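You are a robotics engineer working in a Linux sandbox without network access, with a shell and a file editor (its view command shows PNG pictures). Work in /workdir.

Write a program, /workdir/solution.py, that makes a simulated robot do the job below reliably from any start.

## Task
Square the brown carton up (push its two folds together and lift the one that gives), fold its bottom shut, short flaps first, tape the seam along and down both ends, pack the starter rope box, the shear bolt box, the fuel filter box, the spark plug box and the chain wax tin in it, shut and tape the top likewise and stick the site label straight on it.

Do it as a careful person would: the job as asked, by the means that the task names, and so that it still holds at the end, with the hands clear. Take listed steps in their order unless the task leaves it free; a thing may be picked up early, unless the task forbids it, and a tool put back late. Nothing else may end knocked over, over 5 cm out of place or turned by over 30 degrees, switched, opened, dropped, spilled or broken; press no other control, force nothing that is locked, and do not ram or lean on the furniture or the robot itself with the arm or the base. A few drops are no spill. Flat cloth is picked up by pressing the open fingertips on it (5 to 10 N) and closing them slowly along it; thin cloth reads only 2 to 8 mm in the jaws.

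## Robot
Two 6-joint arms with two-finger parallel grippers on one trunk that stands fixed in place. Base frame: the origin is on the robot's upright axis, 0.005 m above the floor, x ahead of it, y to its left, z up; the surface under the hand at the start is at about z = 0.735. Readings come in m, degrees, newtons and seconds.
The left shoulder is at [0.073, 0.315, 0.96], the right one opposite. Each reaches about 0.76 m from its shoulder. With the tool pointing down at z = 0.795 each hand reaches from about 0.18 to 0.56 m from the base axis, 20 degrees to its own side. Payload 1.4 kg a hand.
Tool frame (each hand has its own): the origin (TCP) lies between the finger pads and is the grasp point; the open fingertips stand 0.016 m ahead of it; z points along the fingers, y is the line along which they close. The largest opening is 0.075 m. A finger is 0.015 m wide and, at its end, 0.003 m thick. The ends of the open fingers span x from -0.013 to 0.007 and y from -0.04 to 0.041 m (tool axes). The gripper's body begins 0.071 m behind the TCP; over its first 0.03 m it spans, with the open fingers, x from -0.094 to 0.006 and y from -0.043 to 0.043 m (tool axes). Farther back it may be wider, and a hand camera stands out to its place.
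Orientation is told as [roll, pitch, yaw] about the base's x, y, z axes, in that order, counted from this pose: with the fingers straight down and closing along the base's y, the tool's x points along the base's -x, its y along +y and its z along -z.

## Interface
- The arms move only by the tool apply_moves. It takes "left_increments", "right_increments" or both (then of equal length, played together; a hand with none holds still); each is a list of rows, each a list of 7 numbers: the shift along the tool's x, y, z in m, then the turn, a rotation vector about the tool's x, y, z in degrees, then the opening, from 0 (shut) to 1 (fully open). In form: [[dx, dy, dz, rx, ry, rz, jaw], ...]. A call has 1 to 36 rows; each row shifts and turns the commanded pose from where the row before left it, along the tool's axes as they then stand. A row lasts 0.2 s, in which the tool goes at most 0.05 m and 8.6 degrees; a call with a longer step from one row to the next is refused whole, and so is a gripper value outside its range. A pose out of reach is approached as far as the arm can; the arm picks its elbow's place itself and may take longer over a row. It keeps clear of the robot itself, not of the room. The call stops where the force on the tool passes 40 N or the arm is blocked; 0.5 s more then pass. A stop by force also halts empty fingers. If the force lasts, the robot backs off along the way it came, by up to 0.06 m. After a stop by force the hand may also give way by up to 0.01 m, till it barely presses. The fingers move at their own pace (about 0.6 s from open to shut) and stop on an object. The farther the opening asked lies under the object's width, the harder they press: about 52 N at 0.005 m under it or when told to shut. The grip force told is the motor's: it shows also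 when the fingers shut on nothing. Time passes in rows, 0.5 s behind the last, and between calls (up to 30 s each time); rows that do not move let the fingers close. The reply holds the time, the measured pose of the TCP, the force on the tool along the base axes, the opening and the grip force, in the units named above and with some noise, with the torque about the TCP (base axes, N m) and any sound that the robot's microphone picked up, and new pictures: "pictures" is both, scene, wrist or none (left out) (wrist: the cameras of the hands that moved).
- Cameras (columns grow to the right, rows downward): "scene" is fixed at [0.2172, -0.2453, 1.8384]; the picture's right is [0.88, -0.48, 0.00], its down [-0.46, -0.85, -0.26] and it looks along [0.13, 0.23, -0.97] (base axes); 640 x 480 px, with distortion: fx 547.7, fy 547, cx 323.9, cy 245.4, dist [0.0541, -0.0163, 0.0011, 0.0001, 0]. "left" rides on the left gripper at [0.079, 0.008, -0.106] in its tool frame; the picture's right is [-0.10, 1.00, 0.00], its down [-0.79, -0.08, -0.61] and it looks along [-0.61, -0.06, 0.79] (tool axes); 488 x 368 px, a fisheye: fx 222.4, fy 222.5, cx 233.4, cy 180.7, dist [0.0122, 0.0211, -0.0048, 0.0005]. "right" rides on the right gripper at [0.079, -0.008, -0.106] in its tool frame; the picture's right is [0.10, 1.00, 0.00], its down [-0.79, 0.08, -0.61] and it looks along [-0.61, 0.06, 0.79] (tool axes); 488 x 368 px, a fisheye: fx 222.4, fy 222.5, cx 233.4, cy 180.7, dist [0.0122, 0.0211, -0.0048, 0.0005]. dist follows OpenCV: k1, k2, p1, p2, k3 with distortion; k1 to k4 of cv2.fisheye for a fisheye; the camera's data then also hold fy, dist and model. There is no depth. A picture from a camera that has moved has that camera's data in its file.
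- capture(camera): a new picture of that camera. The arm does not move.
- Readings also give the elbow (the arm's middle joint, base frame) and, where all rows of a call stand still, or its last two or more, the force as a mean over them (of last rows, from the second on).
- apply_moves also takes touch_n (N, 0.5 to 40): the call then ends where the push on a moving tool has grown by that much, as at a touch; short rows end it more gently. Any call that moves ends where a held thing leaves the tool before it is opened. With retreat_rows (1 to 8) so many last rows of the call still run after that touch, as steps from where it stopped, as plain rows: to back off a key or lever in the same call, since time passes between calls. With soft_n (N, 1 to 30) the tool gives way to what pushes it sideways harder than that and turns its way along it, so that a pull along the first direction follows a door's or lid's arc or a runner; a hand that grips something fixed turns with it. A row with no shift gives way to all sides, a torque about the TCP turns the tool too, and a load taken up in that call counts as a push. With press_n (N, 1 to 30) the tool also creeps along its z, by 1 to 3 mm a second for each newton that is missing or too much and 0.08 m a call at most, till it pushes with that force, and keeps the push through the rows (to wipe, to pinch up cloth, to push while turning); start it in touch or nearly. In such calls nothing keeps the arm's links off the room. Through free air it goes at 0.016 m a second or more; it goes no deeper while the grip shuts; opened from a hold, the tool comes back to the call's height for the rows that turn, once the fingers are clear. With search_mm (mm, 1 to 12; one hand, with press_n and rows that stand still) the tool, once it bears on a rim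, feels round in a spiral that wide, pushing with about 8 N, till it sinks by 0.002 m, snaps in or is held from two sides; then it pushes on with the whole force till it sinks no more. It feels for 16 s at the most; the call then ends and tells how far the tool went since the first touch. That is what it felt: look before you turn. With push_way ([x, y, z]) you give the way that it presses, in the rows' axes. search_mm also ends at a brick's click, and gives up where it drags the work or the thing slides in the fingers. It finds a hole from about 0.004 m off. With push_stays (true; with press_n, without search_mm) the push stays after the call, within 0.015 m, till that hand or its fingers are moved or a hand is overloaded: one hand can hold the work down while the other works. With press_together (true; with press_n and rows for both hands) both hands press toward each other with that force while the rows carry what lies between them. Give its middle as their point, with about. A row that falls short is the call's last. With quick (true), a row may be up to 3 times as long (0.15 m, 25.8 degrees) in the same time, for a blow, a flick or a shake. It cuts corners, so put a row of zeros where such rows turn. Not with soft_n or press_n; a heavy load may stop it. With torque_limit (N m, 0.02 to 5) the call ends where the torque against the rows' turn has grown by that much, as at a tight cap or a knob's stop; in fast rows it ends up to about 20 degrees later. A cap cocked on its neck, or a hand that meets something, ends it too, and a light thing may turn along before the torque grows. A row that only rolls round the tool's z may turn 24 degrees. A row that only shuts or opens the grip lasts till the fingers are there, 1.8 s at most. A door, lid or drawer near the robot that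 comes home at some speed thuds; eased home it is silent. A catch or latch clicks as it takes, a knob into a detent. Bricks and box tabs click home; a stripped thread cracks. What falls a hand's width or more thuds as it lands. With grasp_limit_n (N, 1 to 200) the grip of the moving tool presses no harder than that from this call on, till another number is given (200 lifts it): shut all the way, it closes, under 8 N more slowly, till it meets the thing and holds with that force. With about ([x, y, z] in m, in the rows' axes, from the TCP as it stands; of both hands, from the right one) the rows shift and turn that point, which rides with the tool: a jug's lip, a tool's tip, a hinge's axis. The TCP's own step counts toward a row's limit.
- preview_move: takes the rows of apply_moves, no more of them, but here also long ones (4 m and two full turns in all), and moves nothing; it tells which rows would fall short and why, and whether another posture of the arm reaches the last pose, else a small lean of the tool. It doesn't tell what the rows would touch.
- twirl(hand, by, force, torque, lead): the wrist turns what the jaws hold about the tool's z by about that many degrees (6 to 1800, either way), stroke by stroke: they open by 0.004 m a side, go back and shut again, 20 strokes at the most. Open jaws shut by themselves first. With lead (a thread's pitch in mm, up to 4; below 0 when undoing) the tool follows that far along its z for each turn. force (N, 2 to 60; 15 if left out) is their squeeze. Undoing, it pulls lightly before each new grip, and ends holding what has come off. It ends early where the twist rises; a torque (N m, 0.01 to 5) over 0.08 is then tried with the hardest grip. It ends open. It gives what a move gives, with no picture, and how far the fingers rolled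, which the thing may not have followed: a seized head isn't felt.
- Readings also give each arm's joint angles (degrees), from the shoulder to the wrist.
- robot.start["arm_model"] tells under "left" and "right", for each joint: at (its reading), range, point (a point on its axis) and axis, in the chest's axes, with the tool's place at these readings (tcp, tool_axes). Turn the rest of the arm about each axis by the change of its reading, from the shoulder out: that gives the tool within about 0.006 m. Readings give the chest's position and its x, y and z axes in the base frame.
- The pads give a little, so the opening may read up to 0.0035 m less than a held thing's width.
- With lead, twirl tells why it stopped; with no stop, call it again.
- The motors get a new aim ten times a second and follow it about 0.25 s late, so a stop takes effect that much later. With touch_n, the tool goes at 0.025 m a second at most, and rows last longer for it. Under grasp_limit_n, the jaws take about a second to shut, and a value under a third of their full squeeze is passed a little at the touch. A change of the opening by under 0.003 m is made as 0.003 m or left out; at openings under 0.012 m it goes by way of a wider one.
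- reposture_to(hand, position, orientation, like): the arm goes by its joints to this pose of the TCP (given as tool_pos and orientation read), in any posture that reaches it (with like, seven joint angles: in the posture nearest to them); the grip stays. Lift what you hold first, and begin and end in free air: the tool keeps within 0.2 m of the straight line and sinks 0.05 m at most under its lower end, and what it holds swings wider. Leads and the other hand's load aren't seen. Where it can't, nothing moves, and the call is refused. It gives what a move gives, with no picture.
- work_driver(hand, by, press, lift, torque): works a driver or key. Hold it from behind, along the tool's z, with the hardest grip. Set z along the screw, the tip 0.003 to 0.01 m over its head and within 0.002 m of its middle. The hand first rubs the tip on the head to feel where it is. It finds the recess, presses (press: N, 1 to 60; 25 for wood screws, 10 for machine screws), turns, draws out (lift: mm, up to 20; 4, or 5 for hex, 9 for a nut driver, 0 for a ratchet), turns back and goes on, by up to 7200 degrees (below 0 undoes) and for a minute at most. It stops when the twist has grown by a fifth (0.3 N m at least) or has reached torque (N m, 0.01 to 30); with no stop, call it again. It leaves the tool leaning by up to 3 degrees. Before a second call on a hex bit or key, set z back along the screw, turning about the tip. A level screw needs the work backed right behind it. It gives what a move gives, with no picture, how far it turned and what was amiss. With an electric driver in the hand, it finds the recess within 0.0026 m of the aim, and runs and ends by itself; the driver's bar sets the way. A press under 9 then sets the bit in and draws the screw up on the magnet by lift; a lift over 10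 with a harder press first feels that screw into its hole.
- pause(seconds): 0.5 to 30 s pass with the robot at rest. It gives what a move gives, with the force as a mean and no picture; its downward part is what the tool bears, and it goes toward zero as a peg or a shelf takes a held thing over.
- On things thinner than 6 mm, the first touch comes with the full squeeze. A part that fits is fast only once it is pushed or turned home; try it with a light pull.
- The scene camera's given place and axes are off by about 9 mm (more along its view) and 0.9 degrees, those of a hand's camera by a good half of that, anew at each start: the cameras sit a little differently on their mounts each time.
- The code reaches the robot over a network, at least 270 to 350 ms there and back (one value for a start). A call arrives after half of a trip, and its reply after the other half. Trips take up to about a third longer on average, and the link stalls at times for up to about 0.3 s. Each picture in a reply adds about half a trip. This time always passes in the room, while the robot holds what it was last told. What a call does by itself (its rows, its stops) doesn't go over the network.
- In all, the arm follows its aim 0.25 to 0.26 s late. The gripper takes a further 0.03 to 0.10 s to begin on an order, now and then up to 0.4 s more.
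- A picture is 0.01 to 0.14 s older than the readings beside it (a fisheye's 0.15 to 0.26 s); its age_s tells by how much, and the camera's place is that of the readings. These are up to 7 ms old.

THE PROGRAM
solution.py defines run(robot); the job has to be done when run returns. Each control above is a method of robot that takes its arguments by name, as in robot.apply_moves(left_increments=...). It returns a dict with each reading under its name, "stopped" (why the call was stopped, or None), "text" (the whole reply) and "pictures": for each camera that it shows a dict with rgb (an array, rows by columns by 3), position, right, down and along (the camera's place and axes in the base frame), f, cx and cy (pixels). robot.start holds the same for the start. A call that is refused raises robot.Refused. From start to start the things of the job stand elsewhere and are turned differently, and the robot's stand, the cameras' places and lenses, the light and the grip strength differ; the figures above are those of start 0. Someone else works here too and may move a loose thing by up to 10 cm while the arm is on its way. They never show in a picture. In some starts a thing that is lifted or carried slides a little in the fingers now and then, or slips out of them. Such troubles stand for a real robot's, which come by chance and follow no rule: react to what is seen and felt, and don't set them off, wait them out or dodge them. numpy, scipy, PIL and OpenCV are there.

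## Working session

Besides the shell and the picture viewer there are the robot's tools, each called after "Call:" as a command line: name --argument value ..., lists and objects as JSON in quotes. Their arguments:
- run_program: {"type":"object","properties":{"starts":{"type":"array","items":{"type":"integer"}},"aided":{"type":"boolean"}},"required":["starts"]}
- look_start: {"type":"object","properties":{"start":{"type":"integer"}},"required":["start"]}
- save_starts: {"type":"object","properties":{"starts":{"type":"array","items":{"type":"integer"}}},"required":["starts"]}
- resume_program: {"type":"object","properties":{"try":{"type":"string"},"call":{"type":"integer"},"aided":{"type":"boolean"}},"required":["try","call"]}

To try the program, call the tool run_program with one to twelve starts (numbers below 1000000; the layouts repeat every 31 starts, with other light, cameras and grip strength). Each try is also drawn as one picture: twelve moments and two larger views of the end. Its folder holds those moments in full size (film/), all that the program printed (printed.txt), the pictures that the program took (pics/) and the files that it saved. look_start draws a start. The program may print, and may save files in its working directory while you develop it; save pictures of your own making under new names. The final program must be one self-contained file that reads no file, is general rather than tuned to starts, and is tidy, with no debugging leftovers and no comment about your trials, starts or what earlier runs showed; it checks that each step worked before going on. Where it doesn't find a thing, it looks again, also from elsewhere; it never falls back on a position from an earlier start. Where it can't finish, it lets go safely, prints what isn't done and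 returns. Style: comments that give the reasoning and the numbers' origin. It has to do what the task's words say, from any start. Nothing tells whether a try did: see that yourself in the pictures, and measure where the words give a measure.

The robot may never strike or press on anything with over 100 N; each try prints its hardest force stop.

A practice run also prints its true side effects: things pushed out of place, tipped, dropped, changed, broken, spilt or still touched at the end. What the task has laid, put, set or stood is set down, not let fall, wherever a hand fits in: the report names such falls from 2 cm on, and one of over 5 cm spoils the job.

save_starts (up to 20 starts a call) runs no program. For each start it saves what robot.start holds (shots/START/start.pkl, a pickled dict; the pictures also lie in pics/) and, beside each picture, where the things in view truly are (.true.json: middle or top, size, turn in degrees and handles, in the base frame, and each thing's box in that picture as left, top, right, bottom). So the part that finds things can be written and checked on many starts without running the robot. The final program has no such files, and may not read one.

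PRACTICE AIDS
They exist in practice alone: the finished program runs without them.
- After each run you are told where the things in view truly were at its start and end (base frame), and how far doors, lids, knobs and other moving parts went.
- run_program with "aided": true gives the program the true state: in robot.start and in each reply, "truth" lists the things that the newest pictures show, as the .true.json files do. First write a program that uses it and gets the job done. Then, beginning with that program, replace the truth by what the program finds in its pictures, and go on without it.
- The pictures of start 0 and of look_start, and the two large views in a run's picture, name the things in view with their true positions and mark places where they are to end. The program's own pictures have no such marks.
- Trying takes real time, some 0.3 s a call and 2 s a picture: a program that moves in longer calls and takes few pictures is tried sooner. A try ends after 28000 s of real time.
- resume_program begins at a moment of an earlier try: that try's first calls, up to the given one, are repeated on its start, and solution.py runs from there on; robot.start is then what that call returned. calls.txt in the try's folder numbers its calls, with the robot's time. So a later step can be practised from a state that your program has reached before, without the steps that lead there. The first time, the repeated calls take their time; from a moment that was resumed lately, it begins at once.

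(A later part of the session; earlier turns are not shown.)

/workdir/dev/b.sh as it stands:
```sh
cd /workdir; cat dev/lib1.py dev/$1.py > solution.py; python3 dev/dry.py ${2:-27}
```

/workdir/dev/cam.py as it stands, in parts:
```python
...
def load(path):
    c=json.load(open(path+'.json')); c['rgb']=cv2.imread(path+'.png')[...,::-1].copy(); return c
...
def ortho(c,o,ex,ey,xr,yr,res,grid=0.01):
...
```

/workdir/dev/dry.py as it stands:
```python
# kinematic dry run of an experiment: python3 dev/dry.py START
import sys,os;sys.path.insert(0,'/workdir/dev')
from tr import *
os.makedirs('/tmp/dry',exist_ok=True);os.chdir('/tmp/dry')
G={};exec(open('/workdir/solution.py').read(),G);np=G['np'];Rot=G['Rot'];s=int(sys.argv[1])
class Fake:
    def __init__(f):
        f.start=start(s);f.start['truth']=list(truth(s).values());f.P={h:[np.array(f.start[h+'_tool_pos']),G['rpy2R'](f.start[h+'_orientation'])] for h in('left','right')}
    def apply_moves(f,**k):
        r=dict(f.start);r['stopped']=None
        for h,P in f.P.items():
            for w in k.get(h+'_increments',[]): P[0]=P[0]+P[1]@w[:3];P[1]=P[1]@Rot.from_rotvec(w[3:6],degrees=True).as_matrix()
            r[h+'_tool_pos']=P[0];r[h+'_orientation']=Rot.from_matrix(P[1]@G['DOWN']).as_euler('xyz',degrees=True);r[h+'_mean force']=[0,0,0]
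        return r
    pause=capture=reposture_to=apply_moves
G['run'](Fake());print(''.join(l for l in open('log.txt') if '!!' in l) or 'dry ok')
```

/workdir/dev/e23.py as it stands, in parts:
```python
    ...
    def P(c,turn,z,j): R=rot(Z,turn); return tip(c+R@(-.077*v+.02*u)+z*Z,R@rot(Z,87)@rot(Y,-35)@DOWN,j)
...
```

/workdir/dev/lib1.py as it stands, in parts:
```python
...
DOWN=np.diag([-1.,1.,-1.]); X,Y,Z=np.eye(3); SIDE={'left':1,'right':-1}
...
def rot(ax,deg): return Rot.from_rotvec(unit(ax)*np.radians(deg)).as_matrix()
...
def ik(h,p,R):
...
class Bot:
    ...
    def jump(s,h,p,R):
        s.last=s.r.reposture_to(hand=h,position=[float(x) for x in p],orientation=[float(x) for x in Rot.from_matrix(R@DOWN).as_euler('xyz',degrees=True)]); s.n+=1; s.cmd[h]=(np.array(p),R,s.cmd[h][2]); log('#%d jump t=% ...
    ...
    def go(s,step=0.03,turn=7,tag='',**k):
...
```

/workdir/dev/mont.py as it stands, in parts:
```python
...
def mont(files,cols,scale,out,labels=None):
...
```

View /workdir/v/a.png

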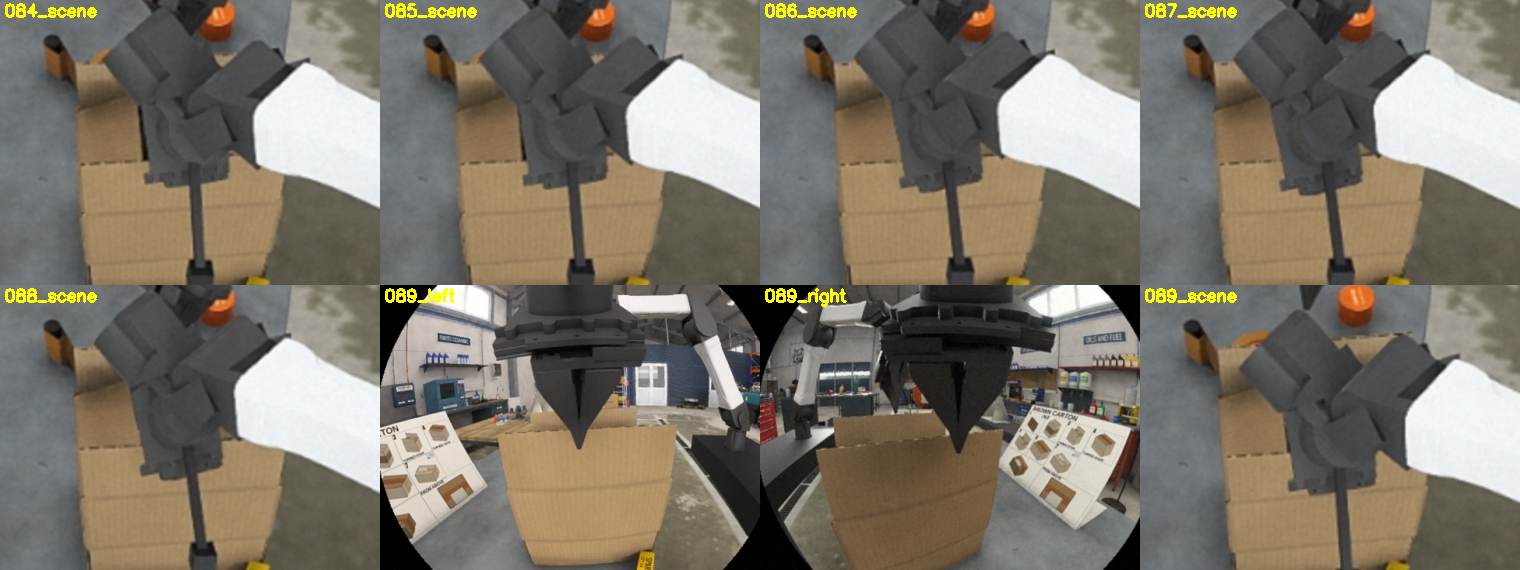

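```bash
cd /workdir
cat > dev/lay.py <<'E'
import sys;sys.path.insert(0,'/workdir/dev')
from cam import *; from tr import *; from mont import mont
ims=[]
for s in range(int(sys.argv[1]),int(sys.argv[2])):
    c=load(f'/workdir/shots/{s}/pics/000_scene'); res=.004
    im=ortho(c,[0,0,.74],[0,-1,0],[1,0,0],(-.72,.72),(0,1.0),res,0)
    for y in(.3,-.3):
        p=(int((.72-y)/res),int(.94/res)); cv2.circle(im,p,3,(0,0,255),-1); cv2.circle(im,p,int(.5/res),(0,0,255),1)
    ims.append(im)
mont(ims,5,1,'/workdir/v/a.png',[str(s) for s in range(int(sys.argv[1]),int(sys.argv[2]))])
E
python3 dev/lay.py 0 30
```

```text
(no output)
```

View /workdir/v/a.png

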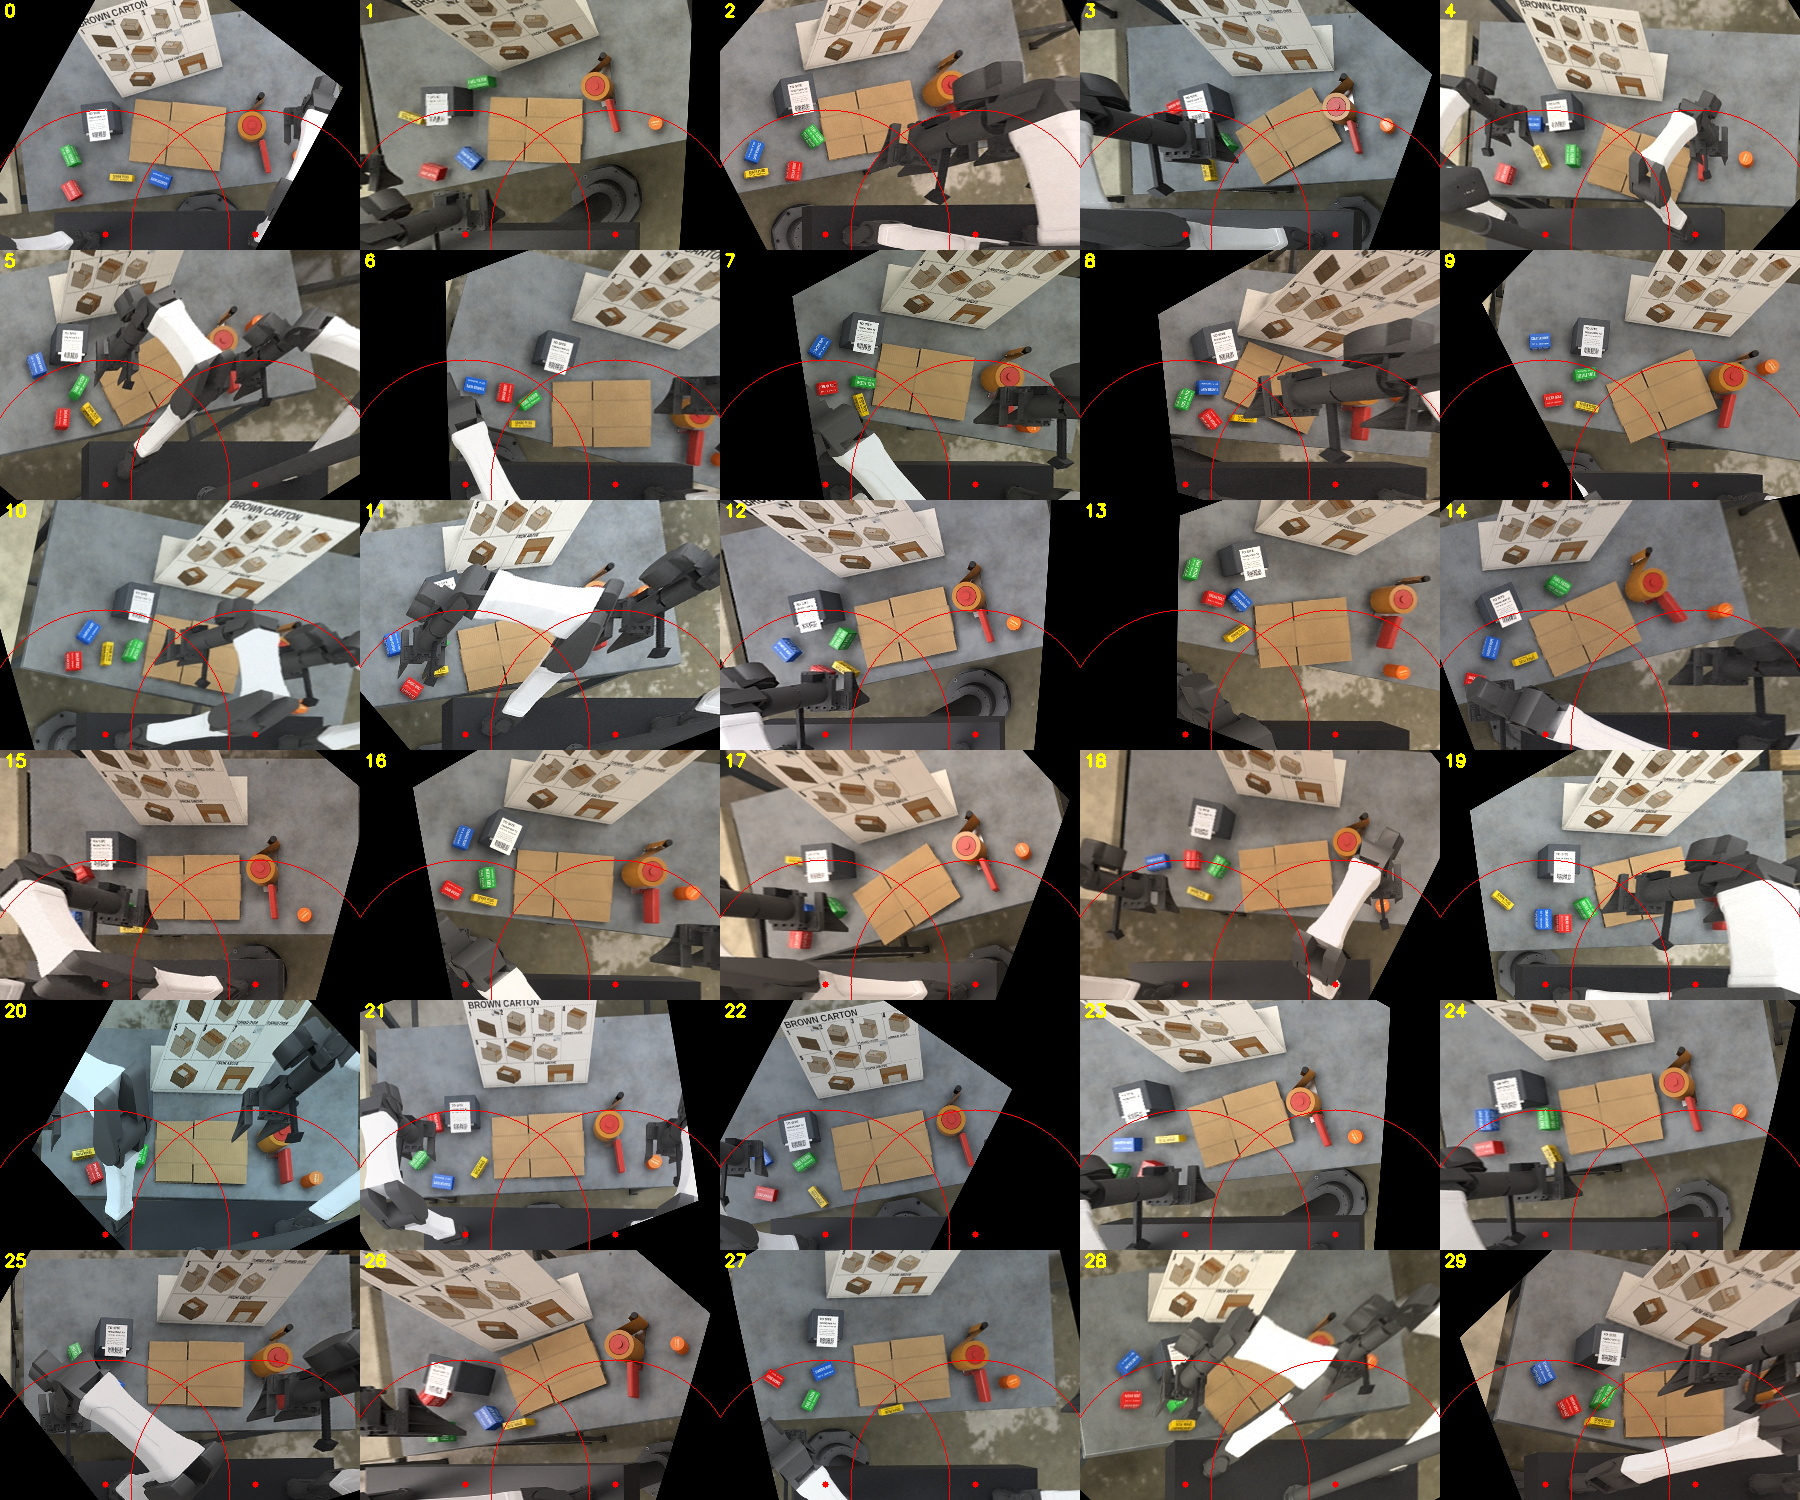

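```bash
cd /workdir; cat > dev/e24.py <<'E'
def run(robot):
    b=Bot(robot); rng=np.random.default_rng(1); P={}
    for h,s in SIDE.items():
        P[h]=[]
        while len(P[h])<22:
            p=np.array([rng.uniform(.3,.56),s*rng.uniform(.16,.42),rng.uniform(.88,1.03)])
            R=rot(Z,-s*rng.uniform(-20,95))@rot(Y,-rng.uniform(-10,60))@rot(X,-s*rng.uniform(-25,45))@DOWN
            if ik(h,p,R)[1]>6 and (p+R@[.079,0,-.106])[2]>.88 and (p+R@[.079,0,-.106])[0]>.2: P[h].append((p,R,0))
        b.jump(h,np.array([.4,.3*s,1.03]),rot(Y,-30)@DOWN)
    for i in range(22):
        b.go(**{h:P[h][i] for h in SIDE},step=.045,turn=8,pictures='wrist')
        if any('out of reach' in k for k in b.last):
            for h in SIDE: b.jump(h,*P[h][i][:2])
E
bash dev/b.sh e24; python3 -c "
import json;d=json.load(open('/workdir/shots/0/pics/000_right.true.json'));print(d.keys());[print(t) for t in d['things'][:4]]"
```

```text
  !!IK right  3 13 [ 0.472 -0.36   0.913] [-16.  54.  45.  89.  65. -26.] -1

dict_keys(['time_s', 'things'])
{'name': 'starter rope box', 'centre': [0.285, 0.084, 0.747], 'size': [0.08, 0.054, 0.024], 'yaw': 69.0, 'tilt': 0, 'foot_top_z': [0.735, 0.759], 'box': [460, 76, 493, 131]}
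{'name': 'brown carton inside', 'top': [0.428, 0.096, 0.814], 'size': [0.208, 0.138], 'yaw': -97.0}
{'name': 'shear bolt box', 'centre': [0.244, 0.434, 0.75], 'size': [0.07, 0.048, 0.03], 'yaw': -151.0, 'tilt': 0, 'foot_top_z': [0.735, 0.765]}
{'name': 'fuel filter box', 'centre': [0.38, 0.435, 0.754], 'size': [0.078, 0.04, 0.038], 'yaw': -156.0, 'tilt': 0, 'foot_top_z': [0.735, 0.773]}
```

Call:
run_program --starts '[0,21]' --aided true

```text
start 0: the program ran to its end; ended at 65 s after 24 calls; force stops 0; side effects: none; picture: runs/040_start0/film.png
truly, at the start (base frame, m): starter rope box middle [0.285, 0.084, 0.747], turned 69.0 degrees; brown carton inside top [0.428, 0.096, 0.814], turned -97.0 degrees; shear bolt box middle [0.244, 0.434, 0.75], turned -151.0 degrees; fuel filter box middle [0.38, 0.435, 0.754], turned -156.0 degrees; spark plug box middle [0.293, 0.236, 0.748], turned -94.0 degrees; chain wax tin middle [0.37, -0.466, 0.753], turned -73.0 degrees; site label middle [0.487, 0.297, 0.81], turned -84.0 degrees; red tape gun middle [0.451, -0.296, 0.764], turned 11.0 degrees; brown carton right wall middle [0.45, -0.094, 0.739], turned to 2.0 degrees (shut 90.0, open 0.0); brown carton right bottom flap middle [0.366, -0.083, 0.739], turned to -0.0 degrees (shut 90.0, open 0.0); brown carton right top flap middle [0.535, -0.103, 0.739], turned to -0.0 degrees (shut 90.0, open 0.0); brown carton back wall middle [0.455, -0.058, 0.746], turned to 178.0 degrees (shut 90.0, open 0.0); brown carton back bottom flap middle [0.366, -0.048, 0.746], turned to 0.0 degrees (shut 90.0, open 0.0); brown carton back top flap middle [0.543, -0.069, 0.746], turned to 0.0 degrees (shut 90.0, open 0.0)
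truly, at the end (base frame, m): brown carton middle [0.472, 0.09, 0.737], turned -97.0 degrees; starter rope box middle [0.285, 0.084, 0.747], turned 69.0 degrees; brown carton inside top [0.428, 0.096, 0.814], turned -97.0 degrees; shear bolt box middle [0.244, 0.434, 0.75], turned -151.0 degrees; fuel filter box middle [0.38, 0.435, 0.754], turned -156.0 degrees; spark plug box middle [0.293, 0.236, 0.748], turned -94.0 degrees; chain wax tin middle [0.37, -0.466, 0.753], turned -73.0 degrees; site label middle [0.487, 0.297, 0.81], turned -84.0 degrees; label feeder middle [0.513, 0.3, 0.773], turned -84.0 degrees; red tape gun middle [0.451, -0.296, 0.764], turned 11.0 degrees; brown carton left wall middle [0.476, 0.125, 0.743], turned to 2.0 degrees (shut 90.0, open 0.0); brown carton right wall middle [0.45, -0.094, 0.739], turned to 2.0 degrees (shut 90.0, open 0.0); brown carton left top flap middle [0.561, 0.115, 0.743], turned to 0.0 degrees (shut 90.0, open 0.0); brown carton right bottom flap middle [0.366, -0.083, 0.739], turned to -0.0 degrees (shut 90.0, open 0.0); brown carton left bottom flap middle [0.392, 0.135, 0.743], turned to 0.0 degrees (shut 90.0, open 0.0); brown carton back wall middle [0.455, -0.058, 0.746], turned to 178.0 degrees (shut 90.0, open 0.0)
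truly, parts that move: brown carton right wall turns from 90 (shut) to 0 (open) degrees: 2 at the start, 2 to 2 on the way, 2 at the end; brown carton right bottom flap turns from 90 (shut) to 0 (open) degrees: -0 at the start, -0 to -0 on the way, -0 at the end; brown carton right top flap turns from 90 (shut) to 0 (open) degrees: -0 at the start, -0 to -0 on the way, -0 at the end; brown carton back wall turns from 90 (shut) to 0 (open) degrees: 178 at the start, 178 to 178 on the way, 178 at the end; brown carton back bottom flap turns from 90 (shut) to 0 (open) degrees: 0 at the start, 0 to 0 on the way, 0 at the end; brown carton back top flap turns from 90 (shut) to 0 (open) degrees: 0 at the start, 0 to 0 on the way, 0 at the end; brown carton left bottom flap turns from 90 (shut) to 0 (open) degrees: 0 at the start, 0 to 0 on the way, 0 at the end; brown carton left wall turns from 90 (shut) to 0 (open) degrees: 2 at the start, 2 to 2 on the way, 2 at the end

start 21: the program ran to its end; ended at 63 s after 24 calls; force stops 0; side effects: none; picture: runs/040_start21/film.png
truly, at the start (base frame, m): brown carton middle [0.414, 0.099, 0.737], turned -87.0 degrees; starter rope box middle [0.269, 0.406, 0.747], turned 83.0 degrees; brown carton inside top [0.369, 0.097, 0.813], turned -87.0 degrees; shear bolt box middle [0.507, 0.437, 0.75], turned -169.0 degrees; fuel filter box middle [0.357, 0.497, 0.754], turned -39.0 degrees; spark plug box middle [0.328, 0.258, 0.748], turned 148.0 degrees; chain wax tin middle [0.352, -0.437, 0.752], turned 63.0 degrees; site label middle [0.508, 0.319, 0.81], turned -87.0 degrees; red tape gun middle [0.456, -0.268, 0.764], turned 9.0 degrees; label feeder middle [0.534, 0.32, 0.772], turned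 -87.0 degrees; brown carton left bottom flap middle [0.327, 0.13, 0.743], turned to 0.0 degrees (shut 90.0, open 0.0); brown carton left wall middle [0.412, 0.134, 0.743], turned to 2.0 degrees (shut 90.0, open 0.0); brown carton right bottom flap middle [0.339, -0.09, 0.739], turned to -0.0 degrees (shut 90.0, open 0.0); brown carton front bottom flap middle [0.325, 0.094, 0.737], turned to 0.0 degrees (shut 90.0, open 0.0); brown carton right wall middle [0.423, -0.086, 0.739], turned to 2.0 degrees (shut 90.0, open 0.0); brown carton left top flap middle [0.497, 0.138, 0.743], turned to 0.0 degrees (shut 90.0, open 0.0)
truly, at the end (base frame, m): brown carton middle [0.414, 0.099, 0.737], turned -87.0 degrees; starter rope box middle [0.269, 0.406, 0.747], turned 83.0 degrees; brown carton inside top [0.369, 0.097, 0.813], turned -87.0 degrees; shear bolt box middle [0.507, 0.437, 0.75], turned -169.0 degrees; fuel filter box middle [0.357, 0.497, 0.754], turned -39.0 degrees; spark plug box middle [0.328, 0.258, 0.748], turned 148.0 degrees; chain wax tin middle [0.352, -0.437, 0.752], turned 63.0 degrees; site label middle [0.508, 0.319, 0.81], turned -87.0 degrees; label feeder middle [0.534, 0.32, 0.772], turned -87.0 degrees; red tape gun middle [0.456, -0.268, 0.764], turned 9.0 degrees; brown carton left top flap middle [0.497, 0.138, 0.743], turned to 0.0 degrees (shut 90.0, open 0.0); brown carton left wall middle [0.412, 0.134, 0.743], turned to 2.0 degrees (shut 90.0, open 0.0); brown carton front top flap middle [0.503, 0.103, 0.737], turned to 0.0 degrees (shut 90.0, open 0.0); brown carton right wall middle [0.423, -0.086, 0.739], turned to 2.0 degrees (shut 90.0, open 0.0); brown carton right bottom flap middle [0.339, -0.09, 0.739], turned to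 -0.0 degrees (shut 90.0, open 0.0); brown carton back wall middle [0.422, -0.051, 0.746], turned to 178.0 degrees (shut 90.0, open 0.0)
truly, parts that move: brown carton left bottom flap turns from 90 (shut) to 0 (open) degrees: 0 at the start, 0 to 0 on the way, 0 at the end; brown carton left wall turns from 90 (shut) to 0 (open) degrees: 2 at the start, 2 to 2 on the way, 2 at the end; brown carton right bottom flap turns from 90 (shut) to 0 (open) degrees: -0 at the start, -0 to -0 on the way, -0 at the end; brown carton front bottom flap turns from 90 (shut) to 0 (open) degrees: 0 at the start, 0 to 0 on the way, 0 at the end; brown carton right wall turns from 90 (shut) to 0 (open) degrees: 2 at the start, 2 to 2 on the way, 2 at the end; brown carton left top flap turns from 90 (shut) to 0 (open) degrees: 0 at the start, 0 to 0 on the way, 0 at the end; brown carton front top flap turns from 90 (shut) to 0 (open) degrees: 0 at the start, 0 to 0 on the way, 0 at the end; brown carton back bottom flap turns from 90 (shut) to 0 (open) degrees: 0 at the start, 0 to 0 on the way, 0 at the end
```

```bash
cd /workdir && ls dev runs | head -120
```

```text
dev:
b.sh
cam.py
dry.py
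e1.py
e10.py
e11.py
e12.py
e13.py
e14.py
e15.py
e16.py
e17.py
e18.py
e19.py
e2.py
e20.py
e21.py
e22.py
e23.py
e24.py
e3.py
e4.py
e5.py
e6.py
e7.py
e8.py
e9.py
kfit.py
last.sh
lay.py
lg.sh
lib0.py
lib1.py
lp.sh
mont.py
sm.py
tr.py

runs:
003_start0
004_start21
005_start0
006_start21
007_start25
008_start25
009_start25
010_start25
011_start27
012_start27
013_start27
014_start27
015_start27
016_start27
017_start27
018_start27
019_start27
020_start27
021_start27
022_start27
023_start27
024_start27
025_start27
026_start27
027_start27
028_start27
029_start27
030_start27
031_start27
032_start27
033_start27
034_start27
035_start27
036_start27
037_start27
038_start27
039_start27
040_start0
040_start21
```

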